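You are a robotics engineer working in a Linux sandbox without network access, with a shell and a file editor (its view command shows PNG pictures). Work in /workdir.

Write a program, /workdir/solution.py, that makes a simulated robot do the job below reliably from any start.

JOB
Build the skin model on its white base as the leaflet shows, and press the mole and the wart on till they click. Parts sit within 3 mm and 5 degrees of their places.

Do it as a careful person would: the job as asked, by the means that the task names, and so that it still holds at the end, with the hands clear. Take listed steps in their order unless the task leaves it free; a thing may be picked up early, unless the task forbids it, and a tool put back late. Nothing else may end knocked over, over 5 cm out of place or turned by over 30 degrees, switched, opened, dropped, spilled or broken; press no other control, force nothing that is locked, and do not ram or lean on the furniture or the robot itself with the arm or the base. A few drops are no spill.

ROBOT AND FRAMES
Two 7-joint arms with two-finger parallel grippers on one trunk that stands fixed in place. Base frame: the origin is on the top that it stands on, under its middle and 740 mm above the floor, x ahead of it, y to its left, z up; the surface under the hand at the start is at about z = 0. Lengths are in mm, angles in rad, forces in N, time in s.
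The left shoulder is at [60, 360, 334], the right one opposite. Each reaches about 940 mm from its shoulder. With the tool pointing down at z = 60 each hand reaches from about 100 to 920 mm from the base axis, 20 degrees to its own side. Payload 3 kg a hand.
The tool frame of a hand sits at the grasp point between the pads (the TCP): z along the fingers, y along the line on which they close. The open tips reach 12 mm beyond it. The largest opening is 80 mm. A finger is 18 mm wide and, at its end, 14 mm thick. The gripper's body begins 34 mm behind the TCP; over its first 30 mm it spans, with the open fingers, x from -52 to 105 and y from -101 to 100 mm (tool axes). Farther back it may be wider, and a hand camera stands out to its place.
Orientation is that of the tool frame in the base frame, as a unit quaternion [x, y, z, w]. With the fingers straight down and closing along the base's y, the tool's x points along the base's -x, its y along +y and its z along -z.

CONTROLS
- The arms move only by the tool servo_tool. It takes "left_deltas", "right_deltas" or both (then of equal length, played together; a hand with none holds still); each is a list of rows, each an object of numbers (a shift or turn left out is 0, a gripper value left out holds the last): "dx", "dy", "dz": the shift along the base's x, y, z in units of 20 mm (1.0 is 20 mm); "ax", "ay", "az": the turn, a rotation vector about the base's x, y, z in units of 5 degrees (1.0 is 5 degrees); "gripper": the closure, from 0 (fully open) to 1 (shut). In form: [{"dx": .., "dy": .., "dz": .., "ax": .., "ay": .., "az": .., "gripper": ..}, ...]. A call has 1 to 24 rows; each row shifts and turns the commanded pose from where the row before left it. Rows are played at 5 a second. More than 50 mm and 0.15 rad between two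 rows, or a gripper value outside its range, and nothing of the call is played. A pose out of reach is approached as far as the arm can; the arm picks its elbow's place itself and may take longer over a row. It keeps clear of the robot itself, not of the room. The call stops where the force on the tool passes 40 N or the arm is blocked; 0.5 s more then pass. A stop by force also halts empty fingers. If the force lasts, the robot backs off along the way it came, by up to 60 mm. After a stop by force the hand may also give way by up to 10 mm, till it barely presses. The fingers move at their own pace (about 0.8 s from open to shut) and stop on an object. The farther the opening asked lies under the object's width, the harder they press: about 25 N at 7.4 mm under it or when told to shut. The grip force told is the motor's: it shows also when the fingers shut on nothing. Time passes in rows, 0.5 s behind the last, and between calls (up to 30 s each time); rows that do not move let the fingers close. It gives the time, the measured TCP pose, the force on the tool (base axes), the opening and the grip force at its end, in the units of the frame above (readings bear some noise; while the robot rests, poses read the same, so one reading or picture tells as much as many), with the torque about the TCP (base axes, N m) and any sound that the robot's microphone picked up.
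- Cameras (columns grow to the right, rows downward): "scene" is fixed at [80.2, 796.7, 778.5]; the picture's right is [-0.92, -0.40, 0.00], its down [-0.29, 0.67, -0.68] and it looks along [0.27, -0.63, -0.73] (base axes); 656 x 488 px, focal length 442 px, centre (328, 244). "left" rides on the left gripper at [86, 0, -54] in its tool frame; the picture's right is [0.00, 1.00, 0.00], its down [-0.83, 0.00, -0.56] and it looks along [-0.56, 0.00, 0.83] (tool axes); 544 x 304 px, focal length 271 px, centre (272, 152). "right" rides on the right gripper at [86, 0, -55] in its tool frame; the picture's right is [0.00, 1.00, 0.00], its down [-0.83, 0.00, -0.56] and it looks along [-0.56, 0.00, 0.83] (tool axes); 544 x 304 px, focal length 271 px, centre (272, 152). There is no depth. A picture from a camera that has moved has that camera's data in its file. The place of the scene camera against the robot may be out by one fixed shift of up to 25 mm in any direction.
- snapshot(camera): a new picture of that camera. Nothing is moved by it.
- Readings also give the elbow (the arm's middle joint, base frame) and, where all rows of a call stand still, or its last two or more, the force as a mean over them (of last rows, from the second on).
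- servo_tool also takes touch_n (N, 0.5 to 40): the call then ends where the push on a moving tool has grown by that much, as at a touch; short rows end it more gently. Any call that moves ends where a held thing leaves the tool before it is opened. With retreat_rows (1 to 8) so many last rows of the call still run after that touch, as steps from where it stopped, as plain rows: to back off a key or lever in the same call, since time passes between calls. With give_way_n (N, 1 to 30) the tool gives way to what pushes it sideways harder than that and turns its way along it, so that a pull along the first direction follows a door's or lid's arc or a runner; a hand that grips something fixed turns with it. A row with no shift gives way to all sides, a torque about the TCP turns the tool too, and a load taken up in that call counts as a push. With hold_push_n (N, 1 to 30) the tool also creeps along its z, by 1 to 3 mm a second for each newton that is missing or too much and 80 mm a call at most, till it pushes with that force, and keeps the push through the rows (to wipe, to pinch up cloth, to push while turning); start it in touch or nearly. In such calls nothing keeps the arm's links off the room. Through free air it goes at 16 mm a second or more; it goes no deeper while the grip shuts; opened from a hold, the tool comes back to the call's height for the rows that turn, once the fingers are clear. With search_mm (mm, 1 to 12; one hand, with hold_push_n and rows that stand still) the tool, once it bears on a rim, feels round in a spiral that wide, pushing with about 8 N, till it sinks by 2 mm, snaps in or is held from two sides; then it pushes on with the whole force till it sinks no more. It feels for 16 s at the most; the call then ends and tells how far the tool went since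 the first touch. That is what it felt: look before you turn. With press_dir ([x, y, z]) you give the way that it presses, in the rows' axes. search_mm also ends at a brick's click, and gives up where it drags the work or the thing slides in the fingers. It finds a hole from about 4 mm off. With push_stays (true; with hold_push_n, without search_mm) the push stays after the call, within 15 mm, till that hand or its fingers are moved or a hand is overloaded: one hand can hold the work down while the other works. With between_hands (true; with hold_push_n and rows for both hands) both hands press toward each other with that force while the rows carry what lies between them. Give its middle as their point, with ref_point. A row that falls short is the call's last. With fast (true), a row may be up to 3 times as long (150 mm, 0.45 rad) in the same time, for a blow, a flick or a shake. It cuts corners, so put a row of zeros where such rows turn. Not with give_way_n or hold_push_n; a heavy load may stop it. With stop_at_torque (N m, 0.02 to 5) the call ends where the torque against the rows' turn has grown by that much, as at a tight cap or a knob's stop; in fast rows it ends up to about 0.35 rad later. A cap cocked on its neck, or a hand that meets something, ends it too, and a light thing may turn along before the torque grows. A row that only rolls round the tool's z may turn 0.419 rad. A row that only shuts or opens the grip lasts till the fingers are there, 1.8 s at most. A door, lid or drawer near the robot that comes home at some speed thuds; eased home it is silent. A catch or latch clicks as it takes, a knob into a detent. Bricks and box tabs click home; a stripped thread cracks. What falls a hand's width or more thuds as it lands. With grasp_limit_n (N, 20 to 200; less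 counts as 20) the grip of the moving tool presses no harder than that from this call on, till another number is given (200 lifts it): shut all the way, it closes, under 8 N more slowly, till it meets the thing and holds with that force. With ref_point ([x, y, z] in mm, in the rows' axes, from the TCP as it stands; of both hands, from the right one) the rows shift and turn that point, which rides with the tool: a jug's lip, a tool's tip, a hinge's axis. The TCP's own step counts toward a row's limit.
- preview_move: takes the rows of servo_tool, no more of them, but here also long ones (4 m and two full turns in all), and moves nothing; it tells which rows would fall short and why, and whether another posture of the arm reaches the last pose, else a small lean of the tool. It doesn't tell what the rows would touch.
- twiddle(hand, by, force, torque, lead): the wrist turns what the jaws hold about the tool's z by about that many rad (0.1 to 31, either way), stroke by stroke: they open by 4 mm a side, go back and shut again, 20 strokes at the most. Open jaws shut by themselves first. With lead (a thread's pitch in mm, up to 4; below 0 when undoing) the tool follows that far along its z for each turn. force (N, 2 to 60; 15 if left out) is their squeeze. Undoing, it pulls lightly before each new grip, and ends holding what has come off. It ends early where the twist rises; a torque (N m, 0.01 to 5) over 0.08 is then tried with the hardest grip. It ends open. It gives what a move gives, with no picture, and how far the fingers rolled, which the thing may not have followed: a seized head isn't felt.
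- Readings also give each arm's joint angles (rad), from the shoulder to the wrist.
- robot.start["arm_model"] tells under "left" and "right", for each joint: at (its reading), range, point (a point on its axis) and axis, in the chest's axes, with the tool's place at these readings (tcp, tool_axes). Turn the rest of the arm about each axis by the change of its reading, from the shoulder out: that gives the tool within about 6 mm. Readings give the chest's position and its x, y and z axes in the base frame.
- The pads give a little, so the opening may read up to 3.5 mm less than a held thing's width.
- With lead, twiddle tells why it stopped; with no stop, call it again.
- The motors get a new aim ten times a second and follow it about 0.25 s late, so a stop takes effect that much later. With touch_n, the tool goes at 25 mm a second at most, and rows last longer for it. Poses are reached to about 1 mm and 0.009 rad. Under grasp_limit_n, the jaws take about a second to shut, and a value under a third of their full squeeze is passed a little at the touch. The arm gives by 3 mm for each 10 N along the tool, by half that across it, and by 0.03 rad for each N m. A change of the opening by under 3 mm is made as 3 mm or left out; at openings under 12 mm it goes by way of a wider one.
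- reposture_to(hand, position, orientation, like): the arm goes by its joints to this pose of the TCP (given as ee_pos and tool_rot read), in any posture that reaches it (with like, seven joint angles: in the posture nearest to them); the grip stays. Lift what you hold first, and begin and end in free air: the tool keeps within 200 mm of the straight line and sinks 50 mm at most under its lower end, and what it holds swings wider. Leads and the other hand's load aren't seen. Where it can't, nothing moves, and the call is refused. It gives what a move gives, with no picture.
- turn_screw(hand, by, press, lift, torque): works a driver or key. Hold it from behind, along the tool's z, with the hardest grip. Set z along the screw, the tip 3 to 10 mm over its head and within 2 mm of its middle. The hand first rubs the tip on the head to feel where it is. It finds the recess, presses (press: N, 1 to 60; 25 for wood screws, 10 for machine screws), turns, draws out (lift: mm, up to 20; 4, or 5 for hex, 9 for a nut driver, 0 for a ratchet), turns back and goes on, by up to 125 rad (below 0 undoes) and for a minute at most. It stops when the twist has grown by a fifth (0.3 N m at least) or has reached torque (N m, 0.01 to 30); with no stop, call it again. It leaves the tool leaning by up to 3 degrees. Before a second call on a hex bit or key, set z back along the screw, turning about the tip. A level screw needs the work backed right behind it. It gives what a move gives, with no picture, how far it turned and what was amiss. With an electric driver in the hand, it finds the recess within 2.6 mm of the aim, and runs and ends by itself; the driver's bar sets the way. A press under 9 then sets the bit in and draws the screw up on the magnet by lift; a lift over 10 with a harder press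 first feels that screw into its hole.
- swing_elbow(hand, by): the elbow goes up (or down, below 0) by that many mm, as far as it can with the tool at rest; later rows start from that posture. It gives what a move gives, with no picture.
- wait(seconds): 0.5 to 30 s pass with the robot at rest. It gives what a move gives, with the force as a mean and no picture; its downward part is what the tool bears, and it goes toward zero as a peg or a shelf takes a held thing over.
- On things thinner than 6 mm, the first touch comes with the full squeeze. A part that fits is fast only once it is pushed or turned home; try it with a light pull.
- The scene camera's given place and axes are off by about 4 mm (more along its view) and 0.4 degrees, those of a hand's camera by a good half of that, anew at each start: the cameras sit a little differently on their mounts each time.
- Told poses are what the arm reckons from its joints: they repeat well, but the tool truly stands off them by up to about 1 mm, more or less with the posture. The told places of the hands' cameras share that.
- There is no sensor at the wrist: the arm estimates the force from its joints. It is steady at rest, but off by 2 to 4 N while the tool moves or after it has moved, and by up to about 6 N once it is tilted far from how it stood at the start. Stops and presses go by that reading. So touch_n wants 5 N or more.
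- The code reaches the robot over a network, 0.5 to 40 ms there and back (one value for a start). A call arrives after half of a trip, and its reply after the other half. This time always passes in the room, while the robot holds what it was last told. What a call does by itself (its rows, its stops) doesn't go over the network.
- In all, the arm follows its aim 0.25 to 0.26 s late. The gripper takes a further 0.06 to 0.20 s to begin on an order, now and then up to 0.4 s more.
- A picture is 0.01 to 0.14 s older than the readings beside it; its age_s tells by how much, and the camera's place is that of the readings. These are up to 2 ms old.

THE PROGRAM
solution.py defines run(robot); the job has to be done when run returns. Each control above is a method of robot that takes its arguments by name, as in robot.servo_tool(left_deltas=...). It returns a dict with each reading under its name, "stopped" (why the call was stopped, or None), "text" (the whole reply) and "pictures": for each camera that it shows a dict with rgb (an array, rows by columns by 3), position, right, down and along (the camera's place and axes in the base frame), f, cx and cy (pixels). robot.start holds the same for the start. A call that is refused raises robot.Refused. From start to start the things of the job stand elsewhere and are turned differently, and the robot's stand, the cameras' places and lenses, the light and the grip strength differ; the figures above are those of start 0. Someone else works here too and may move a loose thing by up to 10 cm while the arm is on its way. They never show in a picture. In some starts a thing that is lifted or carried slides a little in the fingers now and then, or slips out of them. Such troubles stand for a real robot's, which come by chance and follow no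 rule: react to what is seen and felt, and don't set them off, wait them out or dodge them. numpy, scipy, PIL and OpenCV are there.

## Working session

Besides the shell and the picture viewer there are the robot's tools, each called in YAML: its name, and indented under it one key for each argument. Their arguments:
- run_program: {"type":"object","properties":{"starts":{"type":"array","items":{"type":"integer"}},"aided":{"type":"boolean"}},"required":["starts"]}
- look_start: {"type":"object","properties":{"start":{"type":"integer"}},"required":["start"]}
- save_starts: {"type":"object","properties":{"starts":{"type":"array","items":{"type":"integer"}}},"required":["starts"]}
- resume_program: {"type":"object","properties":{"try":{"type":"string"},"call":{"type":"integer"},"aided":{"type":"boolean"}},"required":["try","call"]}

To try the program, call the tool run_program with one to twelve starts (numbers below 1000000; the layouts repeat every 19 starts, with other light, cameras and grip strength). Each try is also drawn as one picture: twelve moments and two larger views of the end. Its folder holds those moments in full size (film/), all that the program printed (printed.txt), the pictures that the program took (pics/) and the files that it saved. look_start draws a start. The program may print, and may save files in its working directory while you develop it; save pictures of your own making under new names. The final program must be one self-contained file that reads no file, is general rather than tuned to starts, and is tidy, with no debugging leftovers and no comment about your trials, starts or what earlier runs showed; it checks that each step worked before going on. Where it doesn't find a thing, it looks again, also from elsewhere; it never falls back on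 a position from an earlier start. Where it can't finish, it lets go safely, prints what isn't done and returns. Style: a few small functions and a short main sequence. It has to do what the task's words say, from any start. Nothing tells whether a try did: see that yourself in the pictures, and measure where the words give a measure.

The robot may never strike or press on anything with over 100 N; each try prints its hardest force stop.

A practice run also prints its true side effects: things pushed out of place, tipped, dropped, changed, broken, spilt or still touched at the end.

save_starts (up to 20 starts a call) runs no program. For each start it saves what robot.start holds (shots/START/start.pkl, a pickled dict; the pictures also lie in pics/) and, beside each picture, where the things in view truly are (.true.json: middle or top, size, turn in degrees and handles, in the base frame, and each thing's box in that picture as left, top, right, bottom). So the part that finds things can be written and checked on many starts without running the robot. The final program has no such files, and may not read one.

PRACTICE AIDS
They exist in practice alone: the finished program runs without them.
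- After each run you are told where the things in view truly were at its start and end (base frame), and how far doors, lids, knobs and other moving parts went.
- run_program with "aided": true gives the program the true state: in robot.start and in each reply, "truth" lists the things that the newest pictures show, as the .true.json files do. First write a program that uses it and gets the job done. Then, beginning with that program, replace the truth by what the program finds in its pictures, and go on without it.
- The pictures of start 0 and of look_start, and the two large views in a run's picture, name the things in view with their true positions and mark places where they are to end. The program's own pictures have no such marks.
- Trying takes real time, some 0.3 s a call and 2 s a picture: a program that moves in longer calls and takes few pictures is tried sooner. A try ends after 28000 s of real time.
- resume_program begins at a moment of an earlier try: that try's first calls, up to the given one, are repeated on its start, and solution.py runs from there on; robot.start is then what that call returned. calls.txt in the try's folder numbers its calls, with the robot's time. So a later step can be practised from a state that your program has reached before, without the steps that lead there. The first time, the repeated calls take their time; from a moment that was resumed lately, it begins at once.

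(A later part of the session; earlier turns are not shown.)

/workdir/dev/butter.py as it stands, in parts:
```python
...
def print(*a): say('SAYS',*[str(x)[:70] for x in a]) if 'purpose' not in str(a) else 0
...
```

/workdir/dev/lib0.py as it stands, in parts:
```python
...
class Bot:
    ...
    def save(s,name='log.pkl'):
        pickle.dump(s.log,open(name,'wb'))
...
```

run_program:
  starts: [130,131,132,133,134,135,136,137,138,139]

```text
start 130: the program ran to its end; ended at 1521 s after 929 calls; force stops 0; side effects: none; picture: runs/044_start130/film.png
truly, at the start (base frame, mm): fat layer middle [400.0, 607.0, 15.0], turned 105.0 degrees; dermis layer middle [142.0, 62.0, 22.0], turned -125.0 degrees; outer skin layer middle [35.0, 553.0, 7.0], turned -111.0 degrees; hair follicle middle [273.0, 538.0, 17.0], turned 32.0 degrees; sweat gland middle [371.0, 400.0, 17.0], turned 74.0 degrees; model artery middle [330.0, 65.0, 20.0], turned -86.0 degrees; model vein middle [333.0, 20.0, 20.0], turned -86.0 degrees; model hair middle [344.0, -33.0, 56.0], turned -25.0 degrees; model hair middle [347.0, -77.0, 56.0], turned -25.0 degrees; model mole middle [326.0, 604.0, 8.0], turned -22.0 degrees; model wart middle [315.0, 181.0, 8.0], turned -154.0 degrees; model parts rest middle [335.0, -1.0, 16.0], turned -86.0 degrees; skin model base middle [226.0, 300.0, 58.0], turned -90.0 degrees; leaflet middle [621.0, 297.0, 133.0], turned -79.0 degrees
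truly, at the end (base frame, mm): fat layer middle [234.0, 300.0, 33.0], turned -90.0 degrees; dermis layer middle [234.0, 299.0, 70.0], turned -90.0 degrees; outer skin layer middle [233.0, 299.0, 99.0], turned -90.0 degrees; hair follicle middle [220.0, 339.0, 75.0], turned -90.0 degrees; sweat gland middle [220.0, 299.0, 75.0], turned -89.0 degrees; model hair middle [221.0, 252.0, 114.0], turned -89.0 degrees; model hair middle [222.0, 332.0, 114.0], turned -90.0 degrees; model mole middle [244.0, 368.0, 115.0], turned -68.0 degrees; model wart middle [244.0, 232.0, 115.0], turned -128.0 degrees
Once more, as the fingers missed the artery.
Once more, as no hand gets at the artery.
Once more, as the wart has moved.

start 131: the program ran to its end; ended at 1075 s after 692 calls; force stops 0; side effects: none; picture: runs/044_start131/film.png
truly, at the start (base frame, mm): fat layer middle [136.0, 681.0, 15.0], turned 49.0 degrees; dermis layer middle [262.0, 13.0, 22.0], turned -107.0 degrees; outer skin layer middle [343.0, 462.0, 7.0], turned -156.0 degrees; hair follicle middle [413.0, 185.0, 17.0], turned 140.0 degrees; hair follicle middle [469.0, 442.0, 17.0], turned -92.0 degrees; sweat gland middle [272.0, 607.0, 17.0], turned 72.0 degrees; model artery middle [387.0, -55.0, 20.0], turned -83.0 degrees; model vein middle [393.0, -99.0, 20.0], turned -83.0 degrees; model hair middle [405.0, -151.0, 56.0], turned -23.0 degrees; model hair middle [411.0, -195.0, 56.0], turned -23.0 degrees; model mole middle [572.0, 587.0, 8.0], turned -100.0 degrees; model wart middle [503.0, -66.0, 8.0], turned 68.0 degrees; leaflet middle [650.0, 246.0, 133.0], turned -87.0 degrees; model parts rest middle [395.0, -120.0, 16.0], turned -83.0 degrees; skin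 model base middle [276.0, 250.0, 58.0], turned -90.0 degrees
truly, at the end (base frame, mm): fat layer middle [284.0, 252.0, 33.0], turned -90.0 degrees; dermis layer middle [285.0, 251.0, 70.0], turned -90.0 degrees; outer skin layer middle [284.0, 251.0, 99.0], turned -90.0 degrees; model artery middle [284.0, 271.0, 48.0], turned 91.0 degrees; model vein middle [284.0, 231.0, 48.0], turned -90.0 degrees; model hair middle [272.0, 283.0, 114.0], turned -89.0 degrees; model hair middle [273.0, 203.0, 114.0], turned -90.0 degrees; model mole middle [294.0, 319.0, 115.0], turned -130.0 degrees; model wart middle [295.0, 183.0, 115.0], turned 130.0 degrees

start 132: the program ran to its end; ended at 1066 s after 679 calls; force stops 0; side effects: none; picture: runs/044_start132/film.png
truly, at the start (base frame, mm): fat layer middle [190.0, 593.0, 15.0], turned -103.0 degrees; dermis layer middle [316.0, 36.0, 22.0], turned 99.0 degrees; outer skin layer middle [432.0, 342.0, 7.0], turned 20.0 degrees; hair follicle middle [300.0, -240.0, 17.0], turned 105.0 degrees; hair follicle middle [337.0, 641.0, 17.0], turned -87.0 degrees; sweat gland middle [378.0, 202.0, 17.0], turned -164.0 degrees; model artery middle [427.0, -46.0, 20.0], turned -86.0 degrees; model vein middle [430.0, -91.0, 20.0], turned -86.0 degrees; model hair middle [440.0, -144.0, 56.0], turned -26.0 degrees; model hair middle [443.0, -188.0, 56.0], turned -26.0 degrees; model mole middle [471.0, 630.0, 8.0], turned -47.0 degrees; model wart middle [507.0, 87.0, 8.0], turned 168.0 degrees; leaflet middle [664.0, 236.0, 133.0], turned -93.0 degrees; model parts rest middle [431.0, -112.0, 16.0], turned -86.0 degrees; model wipes tub middle [749.0, -350.0, 70.0], turned -102.0 degrees
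truly, at the end (base frame, mm): fat layer middle [285.0, 251.0, 33.0], turned -90.0 degrees; dermis layer middle [284.0, 250.0, 70.0], turned -90.0 degrees; outer skin layer middle [284.0, 250.0, 99.0], turned -90.0 degrees; model hair middle [273.0, 203.0, 114.0], turned -90.0 degrees; model hair middle [272.0, 282.0, 114.0], turned -91.0 degrees; model mole middle [294.0, 318.0, 115.0], turned -74.0 degrees; model wart middle [294.0, 182.0, 115.0], turned 142.0 degrees

start 133: the program ran to its end; ended at 1085 s after 683 calls; force stops 0; side effects: none; picture: runs/044_start133/film.png
truly, at the start (base frame, mm): fat layer middle [452.0, 272.0, 15.0], turned -88.0 degrees; dermis layer middle [335.0, 79.0, 22.0], turned -83.0 degrees; outer skin layer middle [403.0, 538.0, 7.0], turned 26.0 degrees; hair follicle middle [353.0, 240.0, 17.0], turned -67.0 degrees; hair follicle middle [262.0, 577.0, 17.0], turned 67.0 degrees; sweat gland middle [188.0, 438.0, 17.0], turned -129.0 degrees; model artery middle [357.0, -105.0, 20.0], turned -83.0 degrees; model vein middle [363.0, -150.0, 20.0], turned -83.0 degrees; model hair middle [376.0, -202.0, 56.0], turned -22.0 degrees; model hair middle [382.0, -245.0, 56.0], turned -22.0 degrees; model mole middle [141.0, 501.0, 8.0], turned 83.0 degrees; model wart middle [457.0, 77.0, 8.0], turned 141.0 degrees; leaflet middle [640.0, 123.0, 133.0], turned -88.0 degrees; model parts rest middle [366.0, -171.0, 16.0], turned -83.0 degrees
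truly, at the end (base frame, mm): fat layer middle [235.0, 200.0, 33.0], turned -90.0 degrees; dermis layer middle [235.0, 200.0, 70.0], turned -90.0 degrees; outer skin layer middle [235.0, 200.0, 99.0], turned -90.0 degrees; hair follicle middle [220.0, 240.0, 75.0], turned -90.0 degrees; model hair middle [222.0, 232.0, 114.0], turned -93.0 degrees; model mole middle [244.0, 268.0, 115.0], turned 22.0 degrees; model wart middle [244.0, 132.0, 115.0], turned 84.0 degrees

start 134: the program ran to its end; ended at 1036 s after 633 calls; force stops 0; side effects: none; picture: runs/044_start134/film.png
truly, at the start (base frame, mm): fat layer middle [263.0, 362.0, 15.0], turned -165.0 degrees; dermis layer middle [342.0, -380.0, 22.0], turned 94.0 degrees; outer skin layer middle [482.0, 394.0, 7.0], turned 174.0 degrees; hair follicle middle [283.0, -116.0, 17.0], turned 56.0 degrees; hair follicle middle [236.0, 467.0, 17.0], turned -13.0 degrees; sweat gland middle [417.0, 97.0, 17.0], turned -82.0 degrees; model artery middle [449.0, -211.0, 20.0], turned -102.0 degrees; model vein middle [440.0, -255.0, 20.0], turned -102.0 degrees; model hair middle [436.0, -308.0, 56.0], turned -42.0 degrees; model hair middle [427.0, -351.0, 56.0], turned -42.0 degrees; model mole middle [457.0, 469.0, 8.0], turned 97.0 degrees; model wart middle [513.0, -229.0, 8.0], turned -160.0 degrees; leaflet middle [576.0, 57.0, 133.0], turned -96.0 degrees; model parts rest middle [436.0, -275.0, 16.0], turned -102.0 degrees; model wipes tub middle [749.0, -550.0, 70.0], turned -102.0 degrees; skin model base middle [276.0, 50.0, 58.0], turned -90.0 degrees
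truly, at the end (base frame, mm): fat layer middle [284.0, 50.0, 33.0], turned -90.0 degrees; dermis layer middle [284.0, 50.0, 70.0], turned -90.0 degrees; outer skin layer middle [284.0, 50.0, 99.0], turned -90.0 degrees; model hair middle [272.0, 2.0, 114.0], turned -90.0 degrees; model hair middle [272.0, 83.0, 114.0], turned -89.0 degrees; model mole middle [294.0, 118.0, 115.0], turned 97.0 degrees; model wart middle [294.0, -18.0, 115.0], turned 141.0 degrees

start 135: the program ran to its end; ended at 879 s after 567 calls; force stops 0; side effects: none; picture: runs/044_start135/film.png
truly, at the start (base frame, mm): fat layer middle [302.0, 316.0, 15.0], turned -116.0 degrees; dermis layer middle [367.0, -5.0, 22.0], turned 122.0 degrees; outer skin layer middle [407.0, 184.0, 7.0], turned -88.0 degrees; hair follicle middle [329.0, 188.0, 17.0], turned -28.0 degrees; hair follicle middle [328.0, 429.0, 17.0], turned 174.0 degrees; sweat gland middle [380.0, 501.0, 17.0], turned -176.0 degrees; model artery middle [471.0, -175.0, 20.0], turned -104.0 degrees; model vein middle [460.0, -219.0, 20.0], turned -104.0 degrees; model hair middle [454.0, -272.0, 56.0], turned -44.0 degrees; model hair middle [443.0, -315.0, 56.0], turned -44.0 degrees; model mole middle [279.0, 506.0, 8.0], turned 143.0 degrees; leaflet middle [585.0, 111.0, 133.0], turned -94.0 degrees; model parts rest middle [455.0, -239.0, 16.0], turned -104.0 degrees; model wipes tub middle [699.0, -500.0, 70.0], turned -102.0 degrees
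truly, at the end (base frame, mm): fat layer middle [234.0, 100.0, 33.0], turned -90.0 degrees; dermis layer middle [234.0, 100.0, 70.0], turned -90.0 degrees; outer skin layer middle [234.0, 100.0, 99.0], turned -90.0 degrees; model artery middle [235.0, 120.0, 48.0], turned -90.0 degrees; model vein middle [235.0, 80.0, 48.0], turned -90.0 degrees; model hair middle [222.0, 52.0, 114.0], turned -90.0 degrees; model hair middle [222.0, 133.0, 114.0], turned -89.0 degrees; model mole middle [244.0, 168.0, 115.0], turned 113.0 degrees; model wart middle [244.0, 32.0, 115.0], turned -152.0 degrees

start 136: the program ran to its end; ended at 1585 s after 767 calls; force stops 0; side effects: none; picture: runs/044_start136/film.png
truly, at the start (base frame, mm): fat layer middle [243.0, 261.0, 15.0], turned 1.0 degrees; dermis layer middle [480.0, -462.0, 22.0], turned -33.0 degrees; outer skin layer middle [420.0, 257.0, 7.0], turned -83.0 degrees; hair follicle middle [409.0, -281.0, 17.0], turned 113.0 degrees; sweat gland middle [365.0, 370.0, 17.0], turned -13.0 degrees; model artery middle [482.0, -221.0, 20.0], turned -92.0 degrees; model vein middle [480.0, -266.0, 20.0], turned -92.0 degrees; model hair middle [485.0, -319.0, 56.0], turned -32.0 degrees; model hair middle [483.0, -363.0, 56.0], turned -32.0 degrees; model mole middle [354.0, 234.0, 8.0], turned -73.0 degrees; model wart middle [423.0, -86.0, 8.0], turned 145.0 degrees; leaflet middle [657.0, -11.0, 133.0], turned -92.0 degrees; model parts rest middle [480.0, -287.0, 16.0], turned -92.0 degrees; model wipes tub middle [749.0, -550.0, 70.0], turned -102.0 degrees; skin model base middle [276.0, 50.0, 58.0], turned -90.0 degrees
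truly, at the end (base frame, mm): fat layer middle [284.0, 50.0, 33.0], turned -90.0 degrees; dermis layer middle [284.0, 50.0, 70.0], turned -90.0 degrees; outer skin layer middle [285.0, 50.0, 99.0], turned -90.0 degrees; hair follicle middle [270.0, 89.0, 75.0], turned -89.0 degrees; hair follicle middle [271.0, 9.0, 75.0], turned -90.0 degrees; sweat gland middle [271.0, 50.0, 75.0], turned -90.0 degrees; model hair middle [272.0, 82.0, 114.0], turned -90.0 degrees; model mole middle [354.0, 234.0, 8.0], turned -73.0 degrees; model wart middle [423.0, -86.0, 8.0], turned 145.0 degrees; leaflet middle [657.0, -11.0, 133.0], turned -92.0 degrees; model parts rest middle [480.0, -287.0, 16.0], turned -92.0 degrees; skin model base middle [276.0, 50.0, 58.0], turned -90.0 degrees
Once more, as the fat has moved.
Once more, as the right arm stopped: stopped (right hand): the held thing left the tool; the commanded pose is now the measured one.
Once more, as the right arm stopped: stopped in row 3 (right hand): the held thing left the tool; the commanded pose is now the measured one.
Once more, as no hand gets at the right hair.
Once more, as no hand gets at the right hair.
Once more, as no hand gets at the right hair.
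Once more, as no hand gets at the right hair.
Once more, as no hand gets at the right hair.
Once more, as no hand gets at the right hair.
Once more, as no hand gets at the right hair.
Once more, as no hand gets at the right hair.
Once more, as no hand gets at the right hair.
Once more, as no hand gets at the right hair.
Once more, as no hand gets at the right hair.
Once more, as no hand gets at the right hair.
Once more, as no hand gets at the right hair.
Once more, as no hand gets at the right hair.
Stopped, as the right hair could not be put in its place. Not done: right hair, mole, wart.

start 137: the program ran to its end; ended at 948 s after 597 calls; force stops 0; side effects: none; picture: runs/044_start137/film.png
truly, at the start (base frame, mm): fat layer middle [355.0, 387.0, 15.0], turned 153.0 degrees; dermis layer middle [442.0, -46.0, 22.0], turned -129.0 degrees; outer skin layer middle [456.0, 108.0, 7.0], turned 11.0 degrees; hair follicle middle [274.0, -395.0, 17.0], turned 33.0 degrees; hair follicle middle [148.0, 131.0, 17.0], turned -95.0 degrees; sweat gland middle [419.0, -188.0, 17.0], turned -129.0 degrees; model artery middle [468.0, -309.0, 20.0], turned -97.0 degrees; model vein middle [463.0, -353.0, 20.0], turned -97.0 degrees; model hair middle [464.0, -407.0, 56.0], turned -36.0 degrees; model hair middle [458.0, -450.0, 56.0], turned -36.0 degrees; model mole middle [507.0, 257.0, 8.0], turned 75.0 degrees; model wart middle [148.0, -203.0, 8.0], turned 47.0 degrees; leaflet middle [679.0, 22.0, 133.0], turned -87.0 degrees; model parts rest middle [461.0, -374.0, 16.0], turned -97.0 degrees; model wipes tub middle [749.0, -650.0, 70.0], turned -102.0 degrees
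truly, at the end (base frame, mm): fat layer middle [284.0, -50.0, 33.0], turned -90.0 degrees; dermis layer middle [284.0, -50.0, 70.0], turned -90.0 degrees; outer skin layer middle [283.0, -50.0, 99.0], turned -90.0 degrees; model artery middle [283.0, -30.0, 48.0], turned -90.0 degrees; model hair middle [272.0, -18.0, 114.0], turned -90.0 degrees; model hair middle [272.0, -98.0, 114.0], turned -89.0 degrees; model mole middle [294.0, 18.0, 115.0], turned 60.0 degrees; model wart middle [294.0, -118.0, 115.0], turned 107.0 degrees

start 138: the program ran to its end; ended at 947 s after 585 calls; force stops 0; side effects: none; picture: runs/044_start138/film.png
truly, at the start (base frame, mm): fat layer middle [230.0, 211.0, 15.0], turned 24.0 degrees; dermis layer middle [528.0, -318.0, 22.0], turned 95.0 degrees; outer skin layer middle [455.0, 134.0, 7.0], turned 148.0 degrees; hair follicle middle [442.0, -163.0, 17.0], turned 11.0 degrees; hair follicle middle [408.0, 323.0, 17.0], turned -15.0 degrees; sweat gland middle [448.0, -86.0, 17.0], turned 134.0 degrees; model artery middle [439.0, -355.0, 20.0], turned -100.0 degrees; model vein middle [431.0, -399.0, 20.0], turned -100.0 degrees; model hair middle [428.0, -452.0, 56.0], turned -40.0 degrees; model hair middle [420.0, -496.0, 56.0], turned -40.0 degrees; model mole middle [497.0, 248.0, 8.0], turned 70.0 degrees; model wart middle [385.0, -269.0, 8.0], turned -34.0 degrees; model parts rest middle [427.0, -420.0, 16.0], turned -100.0 degrees; leaflet middle [673.0, 16.0, 133.0], turned -87.0 degrees; skin model base middle [276.0, -50.0, 58.0], turned -90.0 degrees; model wipes tub middle [749.0, -650.0, 70.0], turned -102.0 degrees
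truly, at the end (base frame, mm): fat layer middle [284.0, -50.0, 33.0], turned -90.0 degrees; dermis layer middle [285.0, -50.0, 70.0], turned -90.0 degrees; outer skin layer middle [284.0, -50.0, 99.0], turned -90.0 degrees; hair follicle middle [271.0, -10.0, 75.0], turned -90.0 degrees; hair follicle middle [272.0, -90.0, 75.0], turned -90.0 degrees; sweat gland middle [272.0, -50.0, 75.0], turned -89.0 degrees; model hair middle [272.0, -98.0, 114.0], turned -90.0 degrees; model hair middle [272.0, -18.0, 114.0], turned -89.0 degrees; model mole middle [294.0, 18.0, 115.0], turned -6.0 degrees; model wart middle [295.0, -118.0, 115.0], turned -47.0 degrees

start 139: the program ran to its end; ended at 996 s after 613 calls; force stops 0; side effects: none; picture: runs/044_start139/film.png
truly, at the start (base frame, mm): fat layer middle [134.0, 214.0, 15.0], turned -131.0 degrees; dermis layer middle [128.0, -83.0, 22.0], turned 74.0 degrees; outer skin layer middle [615.0, 287.0, 7.0], turned -47.0 degrees; hair follicle middle [412.0, 101.0, 17.0], turned -68.0 degrees; hair follicle middle [377.0, 158.0, 17.0], turned -78.0 degrees; sweat gland middle [343.0, 247.0, 17.0], turned -107.0 degrees; model artery middle [444.0, -177.0, 20.0], turned -87.0 degrees; model vein middle [447.0, -222.0, 20.0], turned -87.0 degrees; model hair middle [456.0, -274.0, 56.0], turned -27.0 degrees; model hair middle [458.0, -318.0, 56.0], turned -27.0 degrees; model mole middle [400.0, 225.0, 8.0], turned 126.0 degrees; model wart middle [338.0, -215.0, 8.0], turned -153.0 degrees; model parts rest middle [448.0, -243.0, 16.0], turned -87.0 degrees; leaflet middle [666.0, -30.0, 133.0], turned -91.0 degrees; model wipes tub middle [749.0, -550.0, 70.0], turned -102.0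 degrees; skin model base middle [276.0, 50.0, 58.0], turned -90.0 degrees
truly, at the end (base frame, mm): fat layer middle [285.0, 51.0, 33.0], turned -90.0 degrees; dermis layer middle [284.0, 50.0, 70.0], turned -90.0 degrees; outer skin layer middle [284.0, 50.0, 99.0], turned -90.0 degrees; hair follicle middle [271.0, 10.0, 75.0], turned -90.0 degrees; hair follicle middle [270.0, 90.0, 75.0], turned -90.0 degrees; sweat gland middle [271.0, 50.0, 75.0], turned -89.0 degrees; model artery middle [285.0, 70.0, 48.0], turned -90.0 degrees; model vein middle [284.0, 31.0, 48.0], turned -90.0 degrees; model hair middle [272.0, 2.0, 114.0], turned -89.0 degrees; model hair middle [272.0, 82.0, 114.0], turned -90.0 degrees; model mole middle [294.0, 118.0, 115.0], turned 141.0 degrees; model wart middle [294.0, -18.0, 115.0], turned 176.0 degrees
```

```bash
cd /workdir && ls runs/044_start136 && cat runs/044_start136/printed.txt | head -80 && ls runs/044_start136/pics | wc -l && wc -l src/*.py
```

```text
calls.txt
film
film.png
pics
printed.txt
solution.py
Once more, as the fat has moved.
Once more, as the right arm stopped: stopped (right hand): the held thing left the tool; the commanded pose is now the measured one.
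Once more, as the right arm stopped: stopped in row 3 (right hand): the held thing left the tool; the commanded pose is now the measured one.
Once more, as no hand gets at the right hair.
Once more, as no hand gets at the right hair.
Once more, as no hand gets at the right hair.
Once more, as no hand gets at the right hair.
Once more, as no hand gets at the right hair.
Once more, as no hand gets at the right hair.
Once more, as no hand gets at the right hair.
Once more, as no hand gets at the right hair.
Once more, as no hand gets at the right hair.
Once more, as no hand gets at the right hair.
Once more, as no hand gets at the right hair.
Once more, as no hand gets at the right hair.
Once more, as no hand gets at the right hair.
Once more, as no hand gets at the right hair.
Stopped, as the right hair could not be put in its place. Not done: right hair, mole, wart.
438
  126 src/a_geo.py
  154 src/b_parts.py
   94 src/c_arm.py
  232 src/d_move.py
  193 src/e_see.py
  145 src/f_plan.py
  148 src/g_find.py
  118 src/h_track.py
  223 src/i_job.py
 1433 total
```

View /workdir/runs/044_start136/film.png

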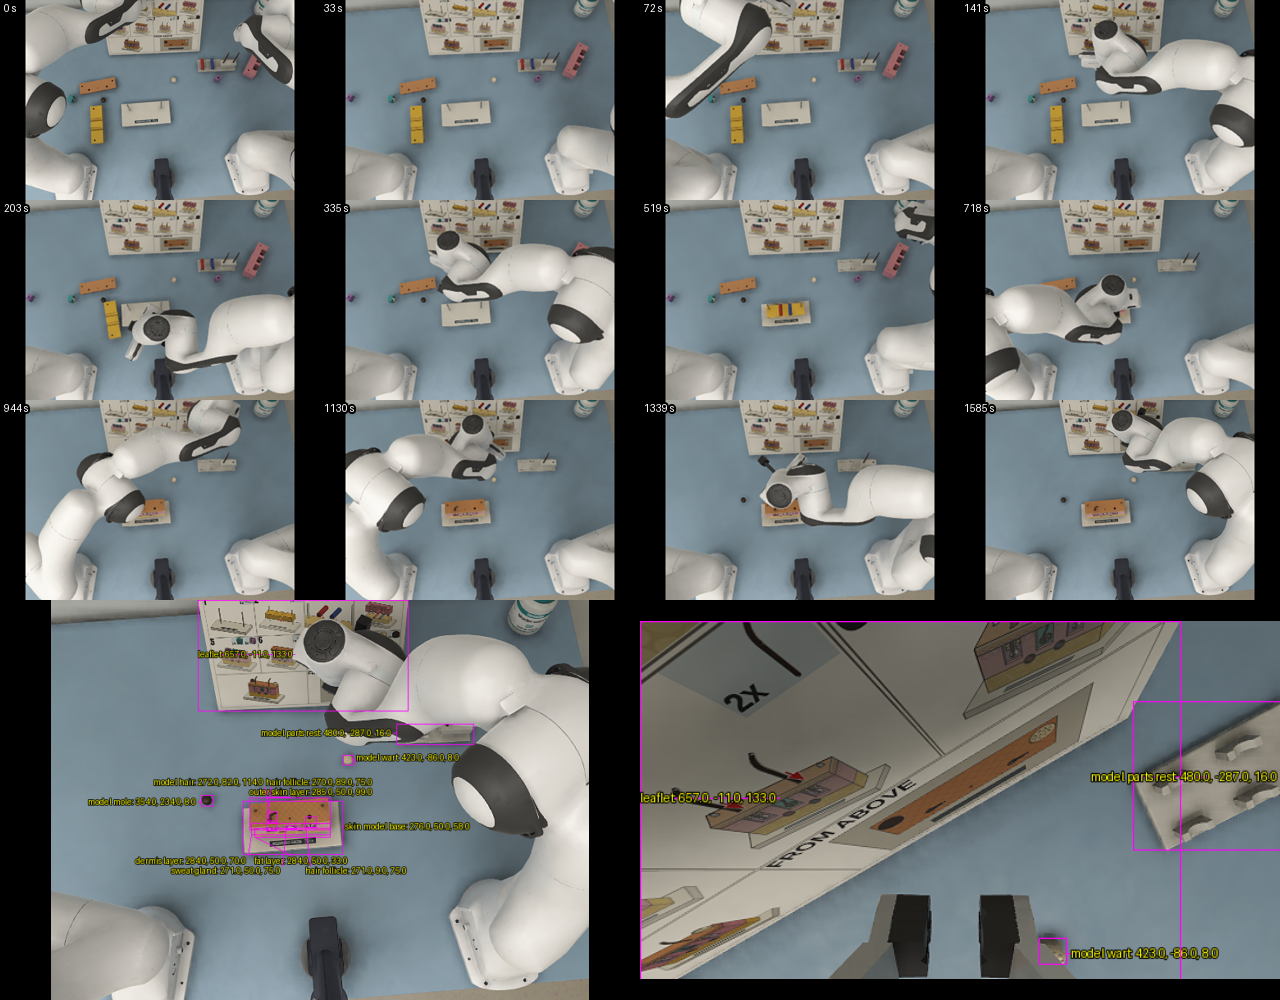

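```bash
cd /workdir && cat src/i_job.py src/h_track.py
```

```text
# ---------------------------------------------------------------- handling the parts

NUDGES = ((0, 0), (0, 0), (1.5, 0), (-1.5, 0), (0, 1.5), (0, -1.5), (2, 2), (-2, -2), (2, -2), (-2, 2))


def grasp(way, part):
    arm, grip, before = way.arm, way.grip, inv(way.arm.pose) @ part.pose
    if not arm.pinches() or arm.reading('finger_gap') > grip.width + 3:
        arm.fingers(grip.width + way.spread)
        raise Trouble(f'the fingers missed the {part.name}')
    arm.hold = arm.first_hold = frame((before - inv(grip.pose))[:3, 3] * (1, 0, 1)) @ inv(grip.pose)
    arm.load, part.pose = part, None
    arm.first_seen = seen_hold(arm.look(), part, arm.hold, SLIDING)


def pick(way, part):
    arm, rise = way.arm, headroom(way.arm.cell, part, part.pose)
    arm.fingers(way.grip.width + way.spread)
    arm.travel(way.start)
    part.pose = confirm(arm, part)
    height = (part.pose @ way.grip.pose)[2, 3]
    try:
        arm.go(raised(part.pose @ way.grip.pose, rise))
        part.pose = confirm(arm, part)
        arm.settle(raised(part.pose @ way.grip.pose, rise))
        if not (arm.sink(height + 8, 3) and arm.sink(height, 1.5)):
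            raise Trouble(f'something is in the way to the {part.name}')
        confirm(arm, part)
        arm.way_back = way._replace(target=part.pose, end=way.start, drop=0, final=False)
        grasp(way, part)
    finally:
        arm.leave(height + rise)


def lower(arm, seat, top, beyond):
    """Feels its way down from top to a little beyond the seat; tells whether it got there."""
    for height, pace in (max(top - 12, seat + 4), 1), (seat + 4, 2.5), (seat - beyond, 0.5):
        if not arm.sink(height, pace):
            break
    return arm.pose[2, 3] < seat + 3.5


def bear_down(arm, force, depth):
    """Goes down by single mm till it clicks, or till the force or the depth is reached."""
    for _ in range(depth):
        if not arm.cell.clicked and arm.reading('force')[2] < force:
            arm.check(arm.shift(-Z, pace=0.5))


def press(arm):
    """Presses down till it clicks, as hard as a push fit may take, and eases off again."""
    bear_down(arm, 31, 14)
    arm.check(arm.shift(0.3 * max(0, arm.reading('force')[2]) * Z, pace=2))


def press_with_tips(arm, cap):
    apex = apply(cap.pose, cap.shape[:, 0])[:, 2].max() * Z + cap.pose[:3, 3] * (1, 1, 0)
    tool = touching(arm.pose, apex)
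    arm.rise(tool[2, 3] + 8)
    arm.fingers(0)
    arm.settle(raised(tool, 8))
    arm.sink(tool[2, 3] - 3, 0.5, 8)
    press(arm)
    arm.rise(tool[2, 3] + 8)


def insert(way, part):
    """Brings the held part down to its target, a little to one side where it catches."""
    arm, drop, rise = way.arm, way.drop, headroom(way.arm.cell, part, way.target)
    beyond = -2 if way.final and part.clicks else 1.5 * (not drop)
    on_table = not way.final and is_flat(part, way.target)
    for x, y in NUDGES:
        arm.go(raised(way.target, rise) @ inv(arm.hold) @ frame(-25 * Z))
        check_hold(arm)
        tool = frame((x, y, 0)) @ way.target @ inv(arm.hold)
        arm.settle(raised(tool, rise))
        if lower(arm, tool[2, 3] + drop, tool[2, 3] + rise, beyond) or on_table:
            return tool[2, 3] + rise
        arm.rise(tool[2, 3] + rise)
    arm.leave(0)
    raise Trouble(f'the {part.name} does not go in')


def put(way, part):
    arm, cell = way.arm, way.arm.cell
    part.goal = way.target if way.final else None
    arm.travel(way.end)
    cell.clicked = False
    top = insert(way, part)
    if way.final and part.clicks:
        press(arm)
    arm.fingers(way.grip.width + TO_LEAVE)
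    arm.load, part.pose, part.upset = None, way.target, part.upset and not way.final
    if way.final and part.clicks and not cell.clicked:
        arm.rise(top)
        press_with_tips(arm, part)
    arm.leave(top)


def drag(cell, part):
    """Draws a part that no grip reaches into the open, with the shut fingers on top of it."""
    arm, posture, tool, shift = choose_drag(cell, part)
    cell.clicked = False
    arm.fingers(0)
    arm.travel(posture)
    arm.settle(raised(tool, 25))
    arm.sink(tool[2, 3] + 3, 1.5)
    bear_down(arm, 9, 9)
    start, part.upset = arm.pose, True
    arm.shift(shift, pace=4, touch_n=18)
    part.pose = frame(change(start, arm.pose)[0] * (1, 1, 0)) @ part.pose
    arm.leave(tool[2, 3] + 25)


def in_groove(part):
    """Whether it is a vessel whose ends lie on the line through its goal."""
    if part.goal is None or not any(part.slides):
        return False
    ends = apply(inv(part.goal) @ part.pose, np.outer((-25, 25), Y))
    return norm(ends[:, ::2], axis=1).max() < 4.5 and abs(ends[:, 1].mean()) < max(part.slides)


def square_up(cell, part):
    """Shuts the fingers on the ends of a vessel in its groove, till it is flush with the fat. Tells whether a hand got there."""
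    home = cell.things['base'].pose @ part.place
    tools = home @ np.array([aimed(8 * Z, heading, tilt) for heading, tilt in grid((0, 180), TILTS)])
    astride = frame(change(home, part.pose)[0] * (0.5, 0.5, 0)) @ tools
    if found := best_reach(cell, part, [tools, *lane(astride, part.travel)], 80, 8 * tools[:, 2, 2]):
        arm, posture, best = found
        arm.fingers(80)
        arm.travel(posture)
        arm.settle(raised(astride[best], part.travel))
        if arm.sink(tools[best, 2, 3], 1.5):
            arm.go(tools[best], 2)
            arm.fingers(0)
            arm.fingers(70)
        arm.leave(tools[best, 2, 3] + part.travel)
    return bool(found)


def let_go(arm):
    """Frees the hand: takes what it still holds back to where it came from, or else sets it down gently."""
    part = arm.load
    with suppress(Trouble):
        if part and arm.pinches():
            put(arm.way_back, part)
    with suppress(Trouble):
        if arm.load:
            height = arm.pose[2, 3]
            arm.load, part.near, part.upset = None, arm.pose[:3, 3] * (1, 1, 0), True
            if arm.pinches():
                arm.sink(0, 1.5)
                arm.fingers(arm.way_back.grip.width + TO_LEAVE)
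                arm.leave(height)
            arm.rise(150)


def in_place(part, slack):
    """Whether the part was seen at its goal. The angles are known less well than the place, and are given some slack."""
    if part.goal is None or part.clicks:
        return False
    shift, turn = change(part.goal, part.pose)
    if part.axis is not None:
        turn = np.degrees(np.cross(part.goal[:3, :3] @ part.axis, part.pose[:3, :3] @ part.axis))
    slid = any(part.slides) and abs(shift @ part.goal[:3, 1]) > 1.2 + slack
    near = norm(shift[:2]) < 3 and -5 < shift[2] < 3 and not slid
    return near and (norm(turn) < 3.2 + slack if part.foot else norm(turn[:2]) < 5 + slack and abs(turn[2]) < 10)


def install(cell, part, beneath=()):
    """Looks where the part is and moves it on, till it is seen in its place. After a fall, checks what it will cover."""
    for attempt in range(14):
        try:
            locate(cell, part)
            if in_place(part, 0.5 + attempt / 10):
                part.pose = part.pose if part.foot else part.goal  # only a hair has more play than the camera's error
                return
            if beneath and part.upset and not over_base(cell, part, part.pose):
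                check(cell, beneath)
            if in_groove(part) and square_up(cell, part):
                continue
            way = choose(cell, part)
            if way is None or way.cost > 15 and attempt % 2:
                drag(cell, part)
                continue
            pick(way, part)
            put(way, part)
            if way.final and part.clicks and cell.clicked:
                return
        except Trouble as trouble:
            for arm in cell.arms:
                arm.setbacks += [arm.pose] * ('left the tool' not in str(trouble))
                let_go(arm)
            if isinstance(trouble, Lost):
                raise
            print(f'Once more, as {trouble}.')
    raise Trouble(f'the {part.name} could not be put in its place')


def check(cell, parts):
    """Looks again at parts that are in place but loose, and sets right what has been knocked."""
    for part in parts:
        if not part.clicks:
            install(cell, part)


def run(robot):
    cell = Cell(robot)
    to_do, beneath = list(cell.parts), []
    try:
        survey(cell)
        for storey in cell.storeys:
            for part in storey:
                install(cell, part, beneath)
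                to_do.remove(part)
            check(cell, storey[:-1])
            beneath = storey if len(storey) > 1 else []
        for arm in cell.arms:
            arm.park()
    except (Trouble, robot.Refused) as trouble:
        print(f"Stopped, as {trouble}. Not done: {', '.join(part.name for part in to_do) or 'the last check'}.")


# ---------------------------------------------------------------- keeping track of the table

LOOKOUTS = ((160, 580, 0), (500, 560, 0), (700, 480, 90), (470, 130, 0), (200, 130, 0))


def overview(cell):
    return [view for arm in cell.arms for x, y, z in LOOKOUTS for view in look_round([arm], np.array([x, y * arm.outward, z]), 470, 1)]


def find_all(cell, views, things, rounds=3):
    """Finds the things, with a new round of views while one is missing."""
    for attempt in range(rounds):
        if attempt and any(thing.pose is None for thing in things):
            views += overview(cell)
        for thing in things:
            thing.pose = find(cell, views, thing) if thing.pose is None else thing.pose


def gauge(arm, base):
    """Has the arm measure the base and its own camera. Returns the views."""
    views = []
    for _ in range(3):
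        views += look_round([arm], base.pose[:3, 3] + 30 * Z, 260, 5, base)
        arm.mount = UPRIGHT
        arm.base = calibrate(views, base) if views else None
        if views and likeness(views, base, arm.base)[0] > 0.6:
            return views
    raise Trouble(f'the {arm.side} camera does not show the base')


def survey(cell):
    leaflet, tub, base, rest = (cell.things[name] for name in ('leaflet', 'tub', 'base', 'rest'))
    for arm in cell.arms:
        x, y, z = arm.pose[:3, 3]
        arm.go(aimed((min(x, 440), y, max(z, 310)), 0), 30)
    cell.floor = 280
    views = overview(cell)
    find_all(cell, views, [leaflet, base])
    if base.pose is None or leaflet.pose is None:
        raise Trouble('the base or the leaflet is not to be seen')
    cell.floor = 150
    for arm in cell.arms[::-1]:
        views += gauge(arm, base)
        base.pose = arm.base
    find_all(cell, views, [tub, rest], 2)
    if rest.pose is not None:
        views += look_round(cell.arms, rest.pose[:3, 3] + 30 * Z, 280, 2, rest)
        rest.pose = best_pose(cell, views, rest, spun(rest, rest.pose), 0)
    find_all(cell, views, cell.parts)
    cell.floor = 0


def notice(cell, views):
    """Follows the loose things that someone has moved."""
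    for thing in [cell.things['rest']] + cell.parts:
        if thing.goal is None and thing.pose is not None and not thing.upset and not shown_at(views, thing, thing.pose):
            pose = find(cell, views, thing, 0.7)
            if pose is not None and norm(pose[:3, 3] - thing.pose[:3, 3]) < 140:
                thing.pose = pose


def inspect(cell, part, lenient):
    """Measures the part's pose in close views; tells whether it is there, by all of them or, if lenient, by half."""
    part.near = middle(part, part.pose)
    views = look_round(cell.arms, part.near, 150 + 0.6 * np.ptp(part.hull, axis=0).max(), 4 if part.upset or part.foot else 2, part)
    notice(cell, views)
    starts = spun(part, part.pose) if part.goal is None else [part.pose] + [part.goal @ frame(slide * Y) for slide in part.slides]
    pose = best_pose(cell, views, part, starts + (guesses(cell, views, part) if part.upset else []), 0.35)
    if pose is None:
        return False
    if part.foot and not is_flat(part, pose):  # only its slight bend tells how a hair is turned
        pose = fit(views, part, pose, (3, 2, 2), freedom=(3, 3, 2, 4, 4, 20), wobble=0.4)
    part.pose = pose
    shown = shown_at(views, part, pose) or lenient and np.mean([shown_at([view], part, pose) for view in views]) >= 0.5
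    return shown and len(views) > 1 and norm(middle(part, pose) - part.near) < 50


def locate(cell, part):
    """Makes sure where the part is. Where it isn't as thought, looks for it near by and then everywhere."""
    for attempt in range(5):
        part.upset |= attempt > (0 if part.seats else 1)
        if attempt or part.pose is None:
            views = overview(cell) if attempt > 2 or part.near is None else look_round(cell.arms, part.near, 330, 3, part)
            notice(cell, views)
            pose = find(cell, views, part)
            part.pose = part.pose if pose is None else pose
        if part.pose is not None and inspect(cell, part, lenient=attempt == 4):
            return
    raise Lost(f'the {part.name} is not to be found')


def confirm(arm, part):
    """The part's pose by a picture from where the hand is."""
    views = [arm.look()]
    pose = fit(views, part, part.pose, (6, 3, 2), freedom=(1, 1, 0, 0, 0, 1))
    if not shown_at(views, part, pose, unseen=True) or np.abs(apply(pose - part.pose, part.hull)).max() > 6:
        raise Trouble(f'the {part.name} has moved')
    return pose


def seen_hold(view, thing, hold, freedom):
    """The pose in the tool frame, near this hold, in which the view shows the thing."""
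    tool = view.arm.pose
    return inv(tool) @ refine([view], thing, tool @ hold, freedom, frame(tool[:3, 3], np.degrees(np.arctan2(-tool[0, 1], tool[1, 1])) * Z))


def check_hold(arm):
    """Makes sure that the part is in the fingers, and allows for how it has slid since it was taken."""
    if arm.reading('finger_gap') < 2.5:
        raise Trouble(f'the {arm.load.name} is not in the fingers')
    view = arm.look()
    foot_row, tip_row = view.pixels(apply(arm.pose, np.array([arm.hold[:3, 3], 12 * Z])))[:, 1]
    if arm.load.foot and foot_row < tip_row - 18:
        arm.hold = seen_hold(view, arm.load.foot, arm.hold, SWAYING)
    else:
        arm.hold = seen_hold(view, arm.load, arm.first_hold, SLIDING) @ inv(arm.first_seen) @ arm.first_hold
```

```bash
cd /workdir && grep -n "left the tool" runs/044_start136/calls.txt | cut -c1-250; tail -60 runs/044_start136/calls.txt | cut -c1-160; ls runs/044_start136/pics | grep png | tail -40 | tr '\n' ' '
```

```text
708 1436.5 s reposture_to
709 1438.2 s reposture_to
710 1441.0 s reposture_to
711 1442.5 s reposture_to
712 1442.5 s snapshot
713 1444.4 s reposture_to
714 1444.4 s snapshot
715 1448.3 s reposture_to
716 1451.3 s reposture_to
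717 1451.3 s snapshot
718 1453.7 s reposture_to
719 1455.9 s reposture_to
720 1455.9 s snapshot
721 1472.0 s reposture_to
722 1473.7 s reposture_to
723 1476.0 s reposture_to
724 1478.3 s reposture_to
725 1480.7 s reposture_to
726 1480.7 s snapshot
727 1482.9 s reposture_to
728 1482.9 s snapshot
729 1484.9 s reposture_to
730 1486.7 s reposture_to
731 1486.7 s snapshot
732 1489.3 s reposture_to
733 1491.8 s reposture_to
734 1494.3 s reposture_to
735 1496.8 s reposture_to
736 1496.8 s snapshot
737 1521.1 s reposture_to
738 1523.1 s reposture_to
739 1525.7 s reposture_to
740 1528.3 s reposture_to
741 1529.8 s reposture_to
742 1532.2 s reposture_to
743 1532.2 s snapshot
744 1537.9 s reposture_to
745 1537.9 s snapshot
746 1539.6 s reposture_to
747 1541.3 s reposture_to
748 1541.3 s snapshot
749 1543.8 s reposture_to
750 1546.1 s reposture_to
751 1550.0 s reposture_to
752 1550.0 s snapshot
753 1568.6 s reposture_to
754 1570.9 s reposture_to
755 1572.3 s reposture_to
756 1574.4 s reposture_to
757 1575.9 s reposture_to
758 1575.9 s snapshot
759 1577.2 s reposture_to
760 1577.3 s snapshot
761 1580.1 s reposture_to
762 1580.9 s reposture_to
763 1580.9 s snapshot
764 1582.1 s reposture_to
765 1583.4 s reposture_to
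766 1584.7 s reposture_to
767 1584.7 s snapshot
675_right.png 677_right.png 682_right.png 685_right.png 691_left.png 693_left.png 696_left.png 699_left.png 707_right.png 709_right.png 713_right.png 717_right.png 721_right.png 724_right.png 727_right.png 729_right.png 737_left.png 740_left.png 743_left.png 746_left.png 753_right.png 755_right.png 758_right.png 762_right.png 768_left.png 770_left.png 773_left.png 776_left.png 782_right.png 784_right.png 787_right.png 792_right.png 800_left.png 802_left.png 805_left.png 809_left.png 815_right.png 817_right.png 820_right.png 824_right.png 
```

```bash
cd /workdir && python3 - <<'E'
from PIL import Image, ImageDraw
import glob
fs=sorted(glob.glob('runs/044_start136/pics/*.png'))
print([f.split('/')[-1][:-4] for f in fs[-80:]])
sel=fs[-8:]
W=Image.new('RGB',(544*2,304*4))
for i,f in enumerate(sel):
    im=Image.open(f).convert('RGB'); ImageDraw.Draw(im).text((3,3),f.split('/')[-1],fill=(255,255,0)); W.paste(im,((i%2)*544,(i//2)*304))
W.save('/tmp/m.png')
E
```

```text
['544_right', '547_right', '549_right', '555_right', '557_right', '564_right', '574_right', '576_right', '578_right', '581_right', '587_left', '590_left', '592_left', '595_left', '597_left', '599_left', '602_left', '605_left', '607_left', '609_left', '611_left', '613_left', '616_left', '619_left', '625_right', '629_right', '631_right', '634_right', '637_right', '639_right', '641_right', '644_right', '649_left', '651_left', '654_left', '657_left', '660_left', '662_left', '665_left', '668_left', '675_right', '677_right', '682_right', '685_right', '691_left', '693_left', '696_left', '699_left', '707_right', '709_right', '713_right', '717_right', '721_right', '724_right', '727_right', '729_right', '737_left', '740_left', '743_left', '746_left', '753_right', '755_right',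 '758_right', '762_right', '768_left', '770_left', '773_left', '776_left', '782_right', '784_right', '787_right', '792_right', '800_left', '802_left', '805_left', '809_left', '815_right', '817_right', '820_right', '824_right']
```

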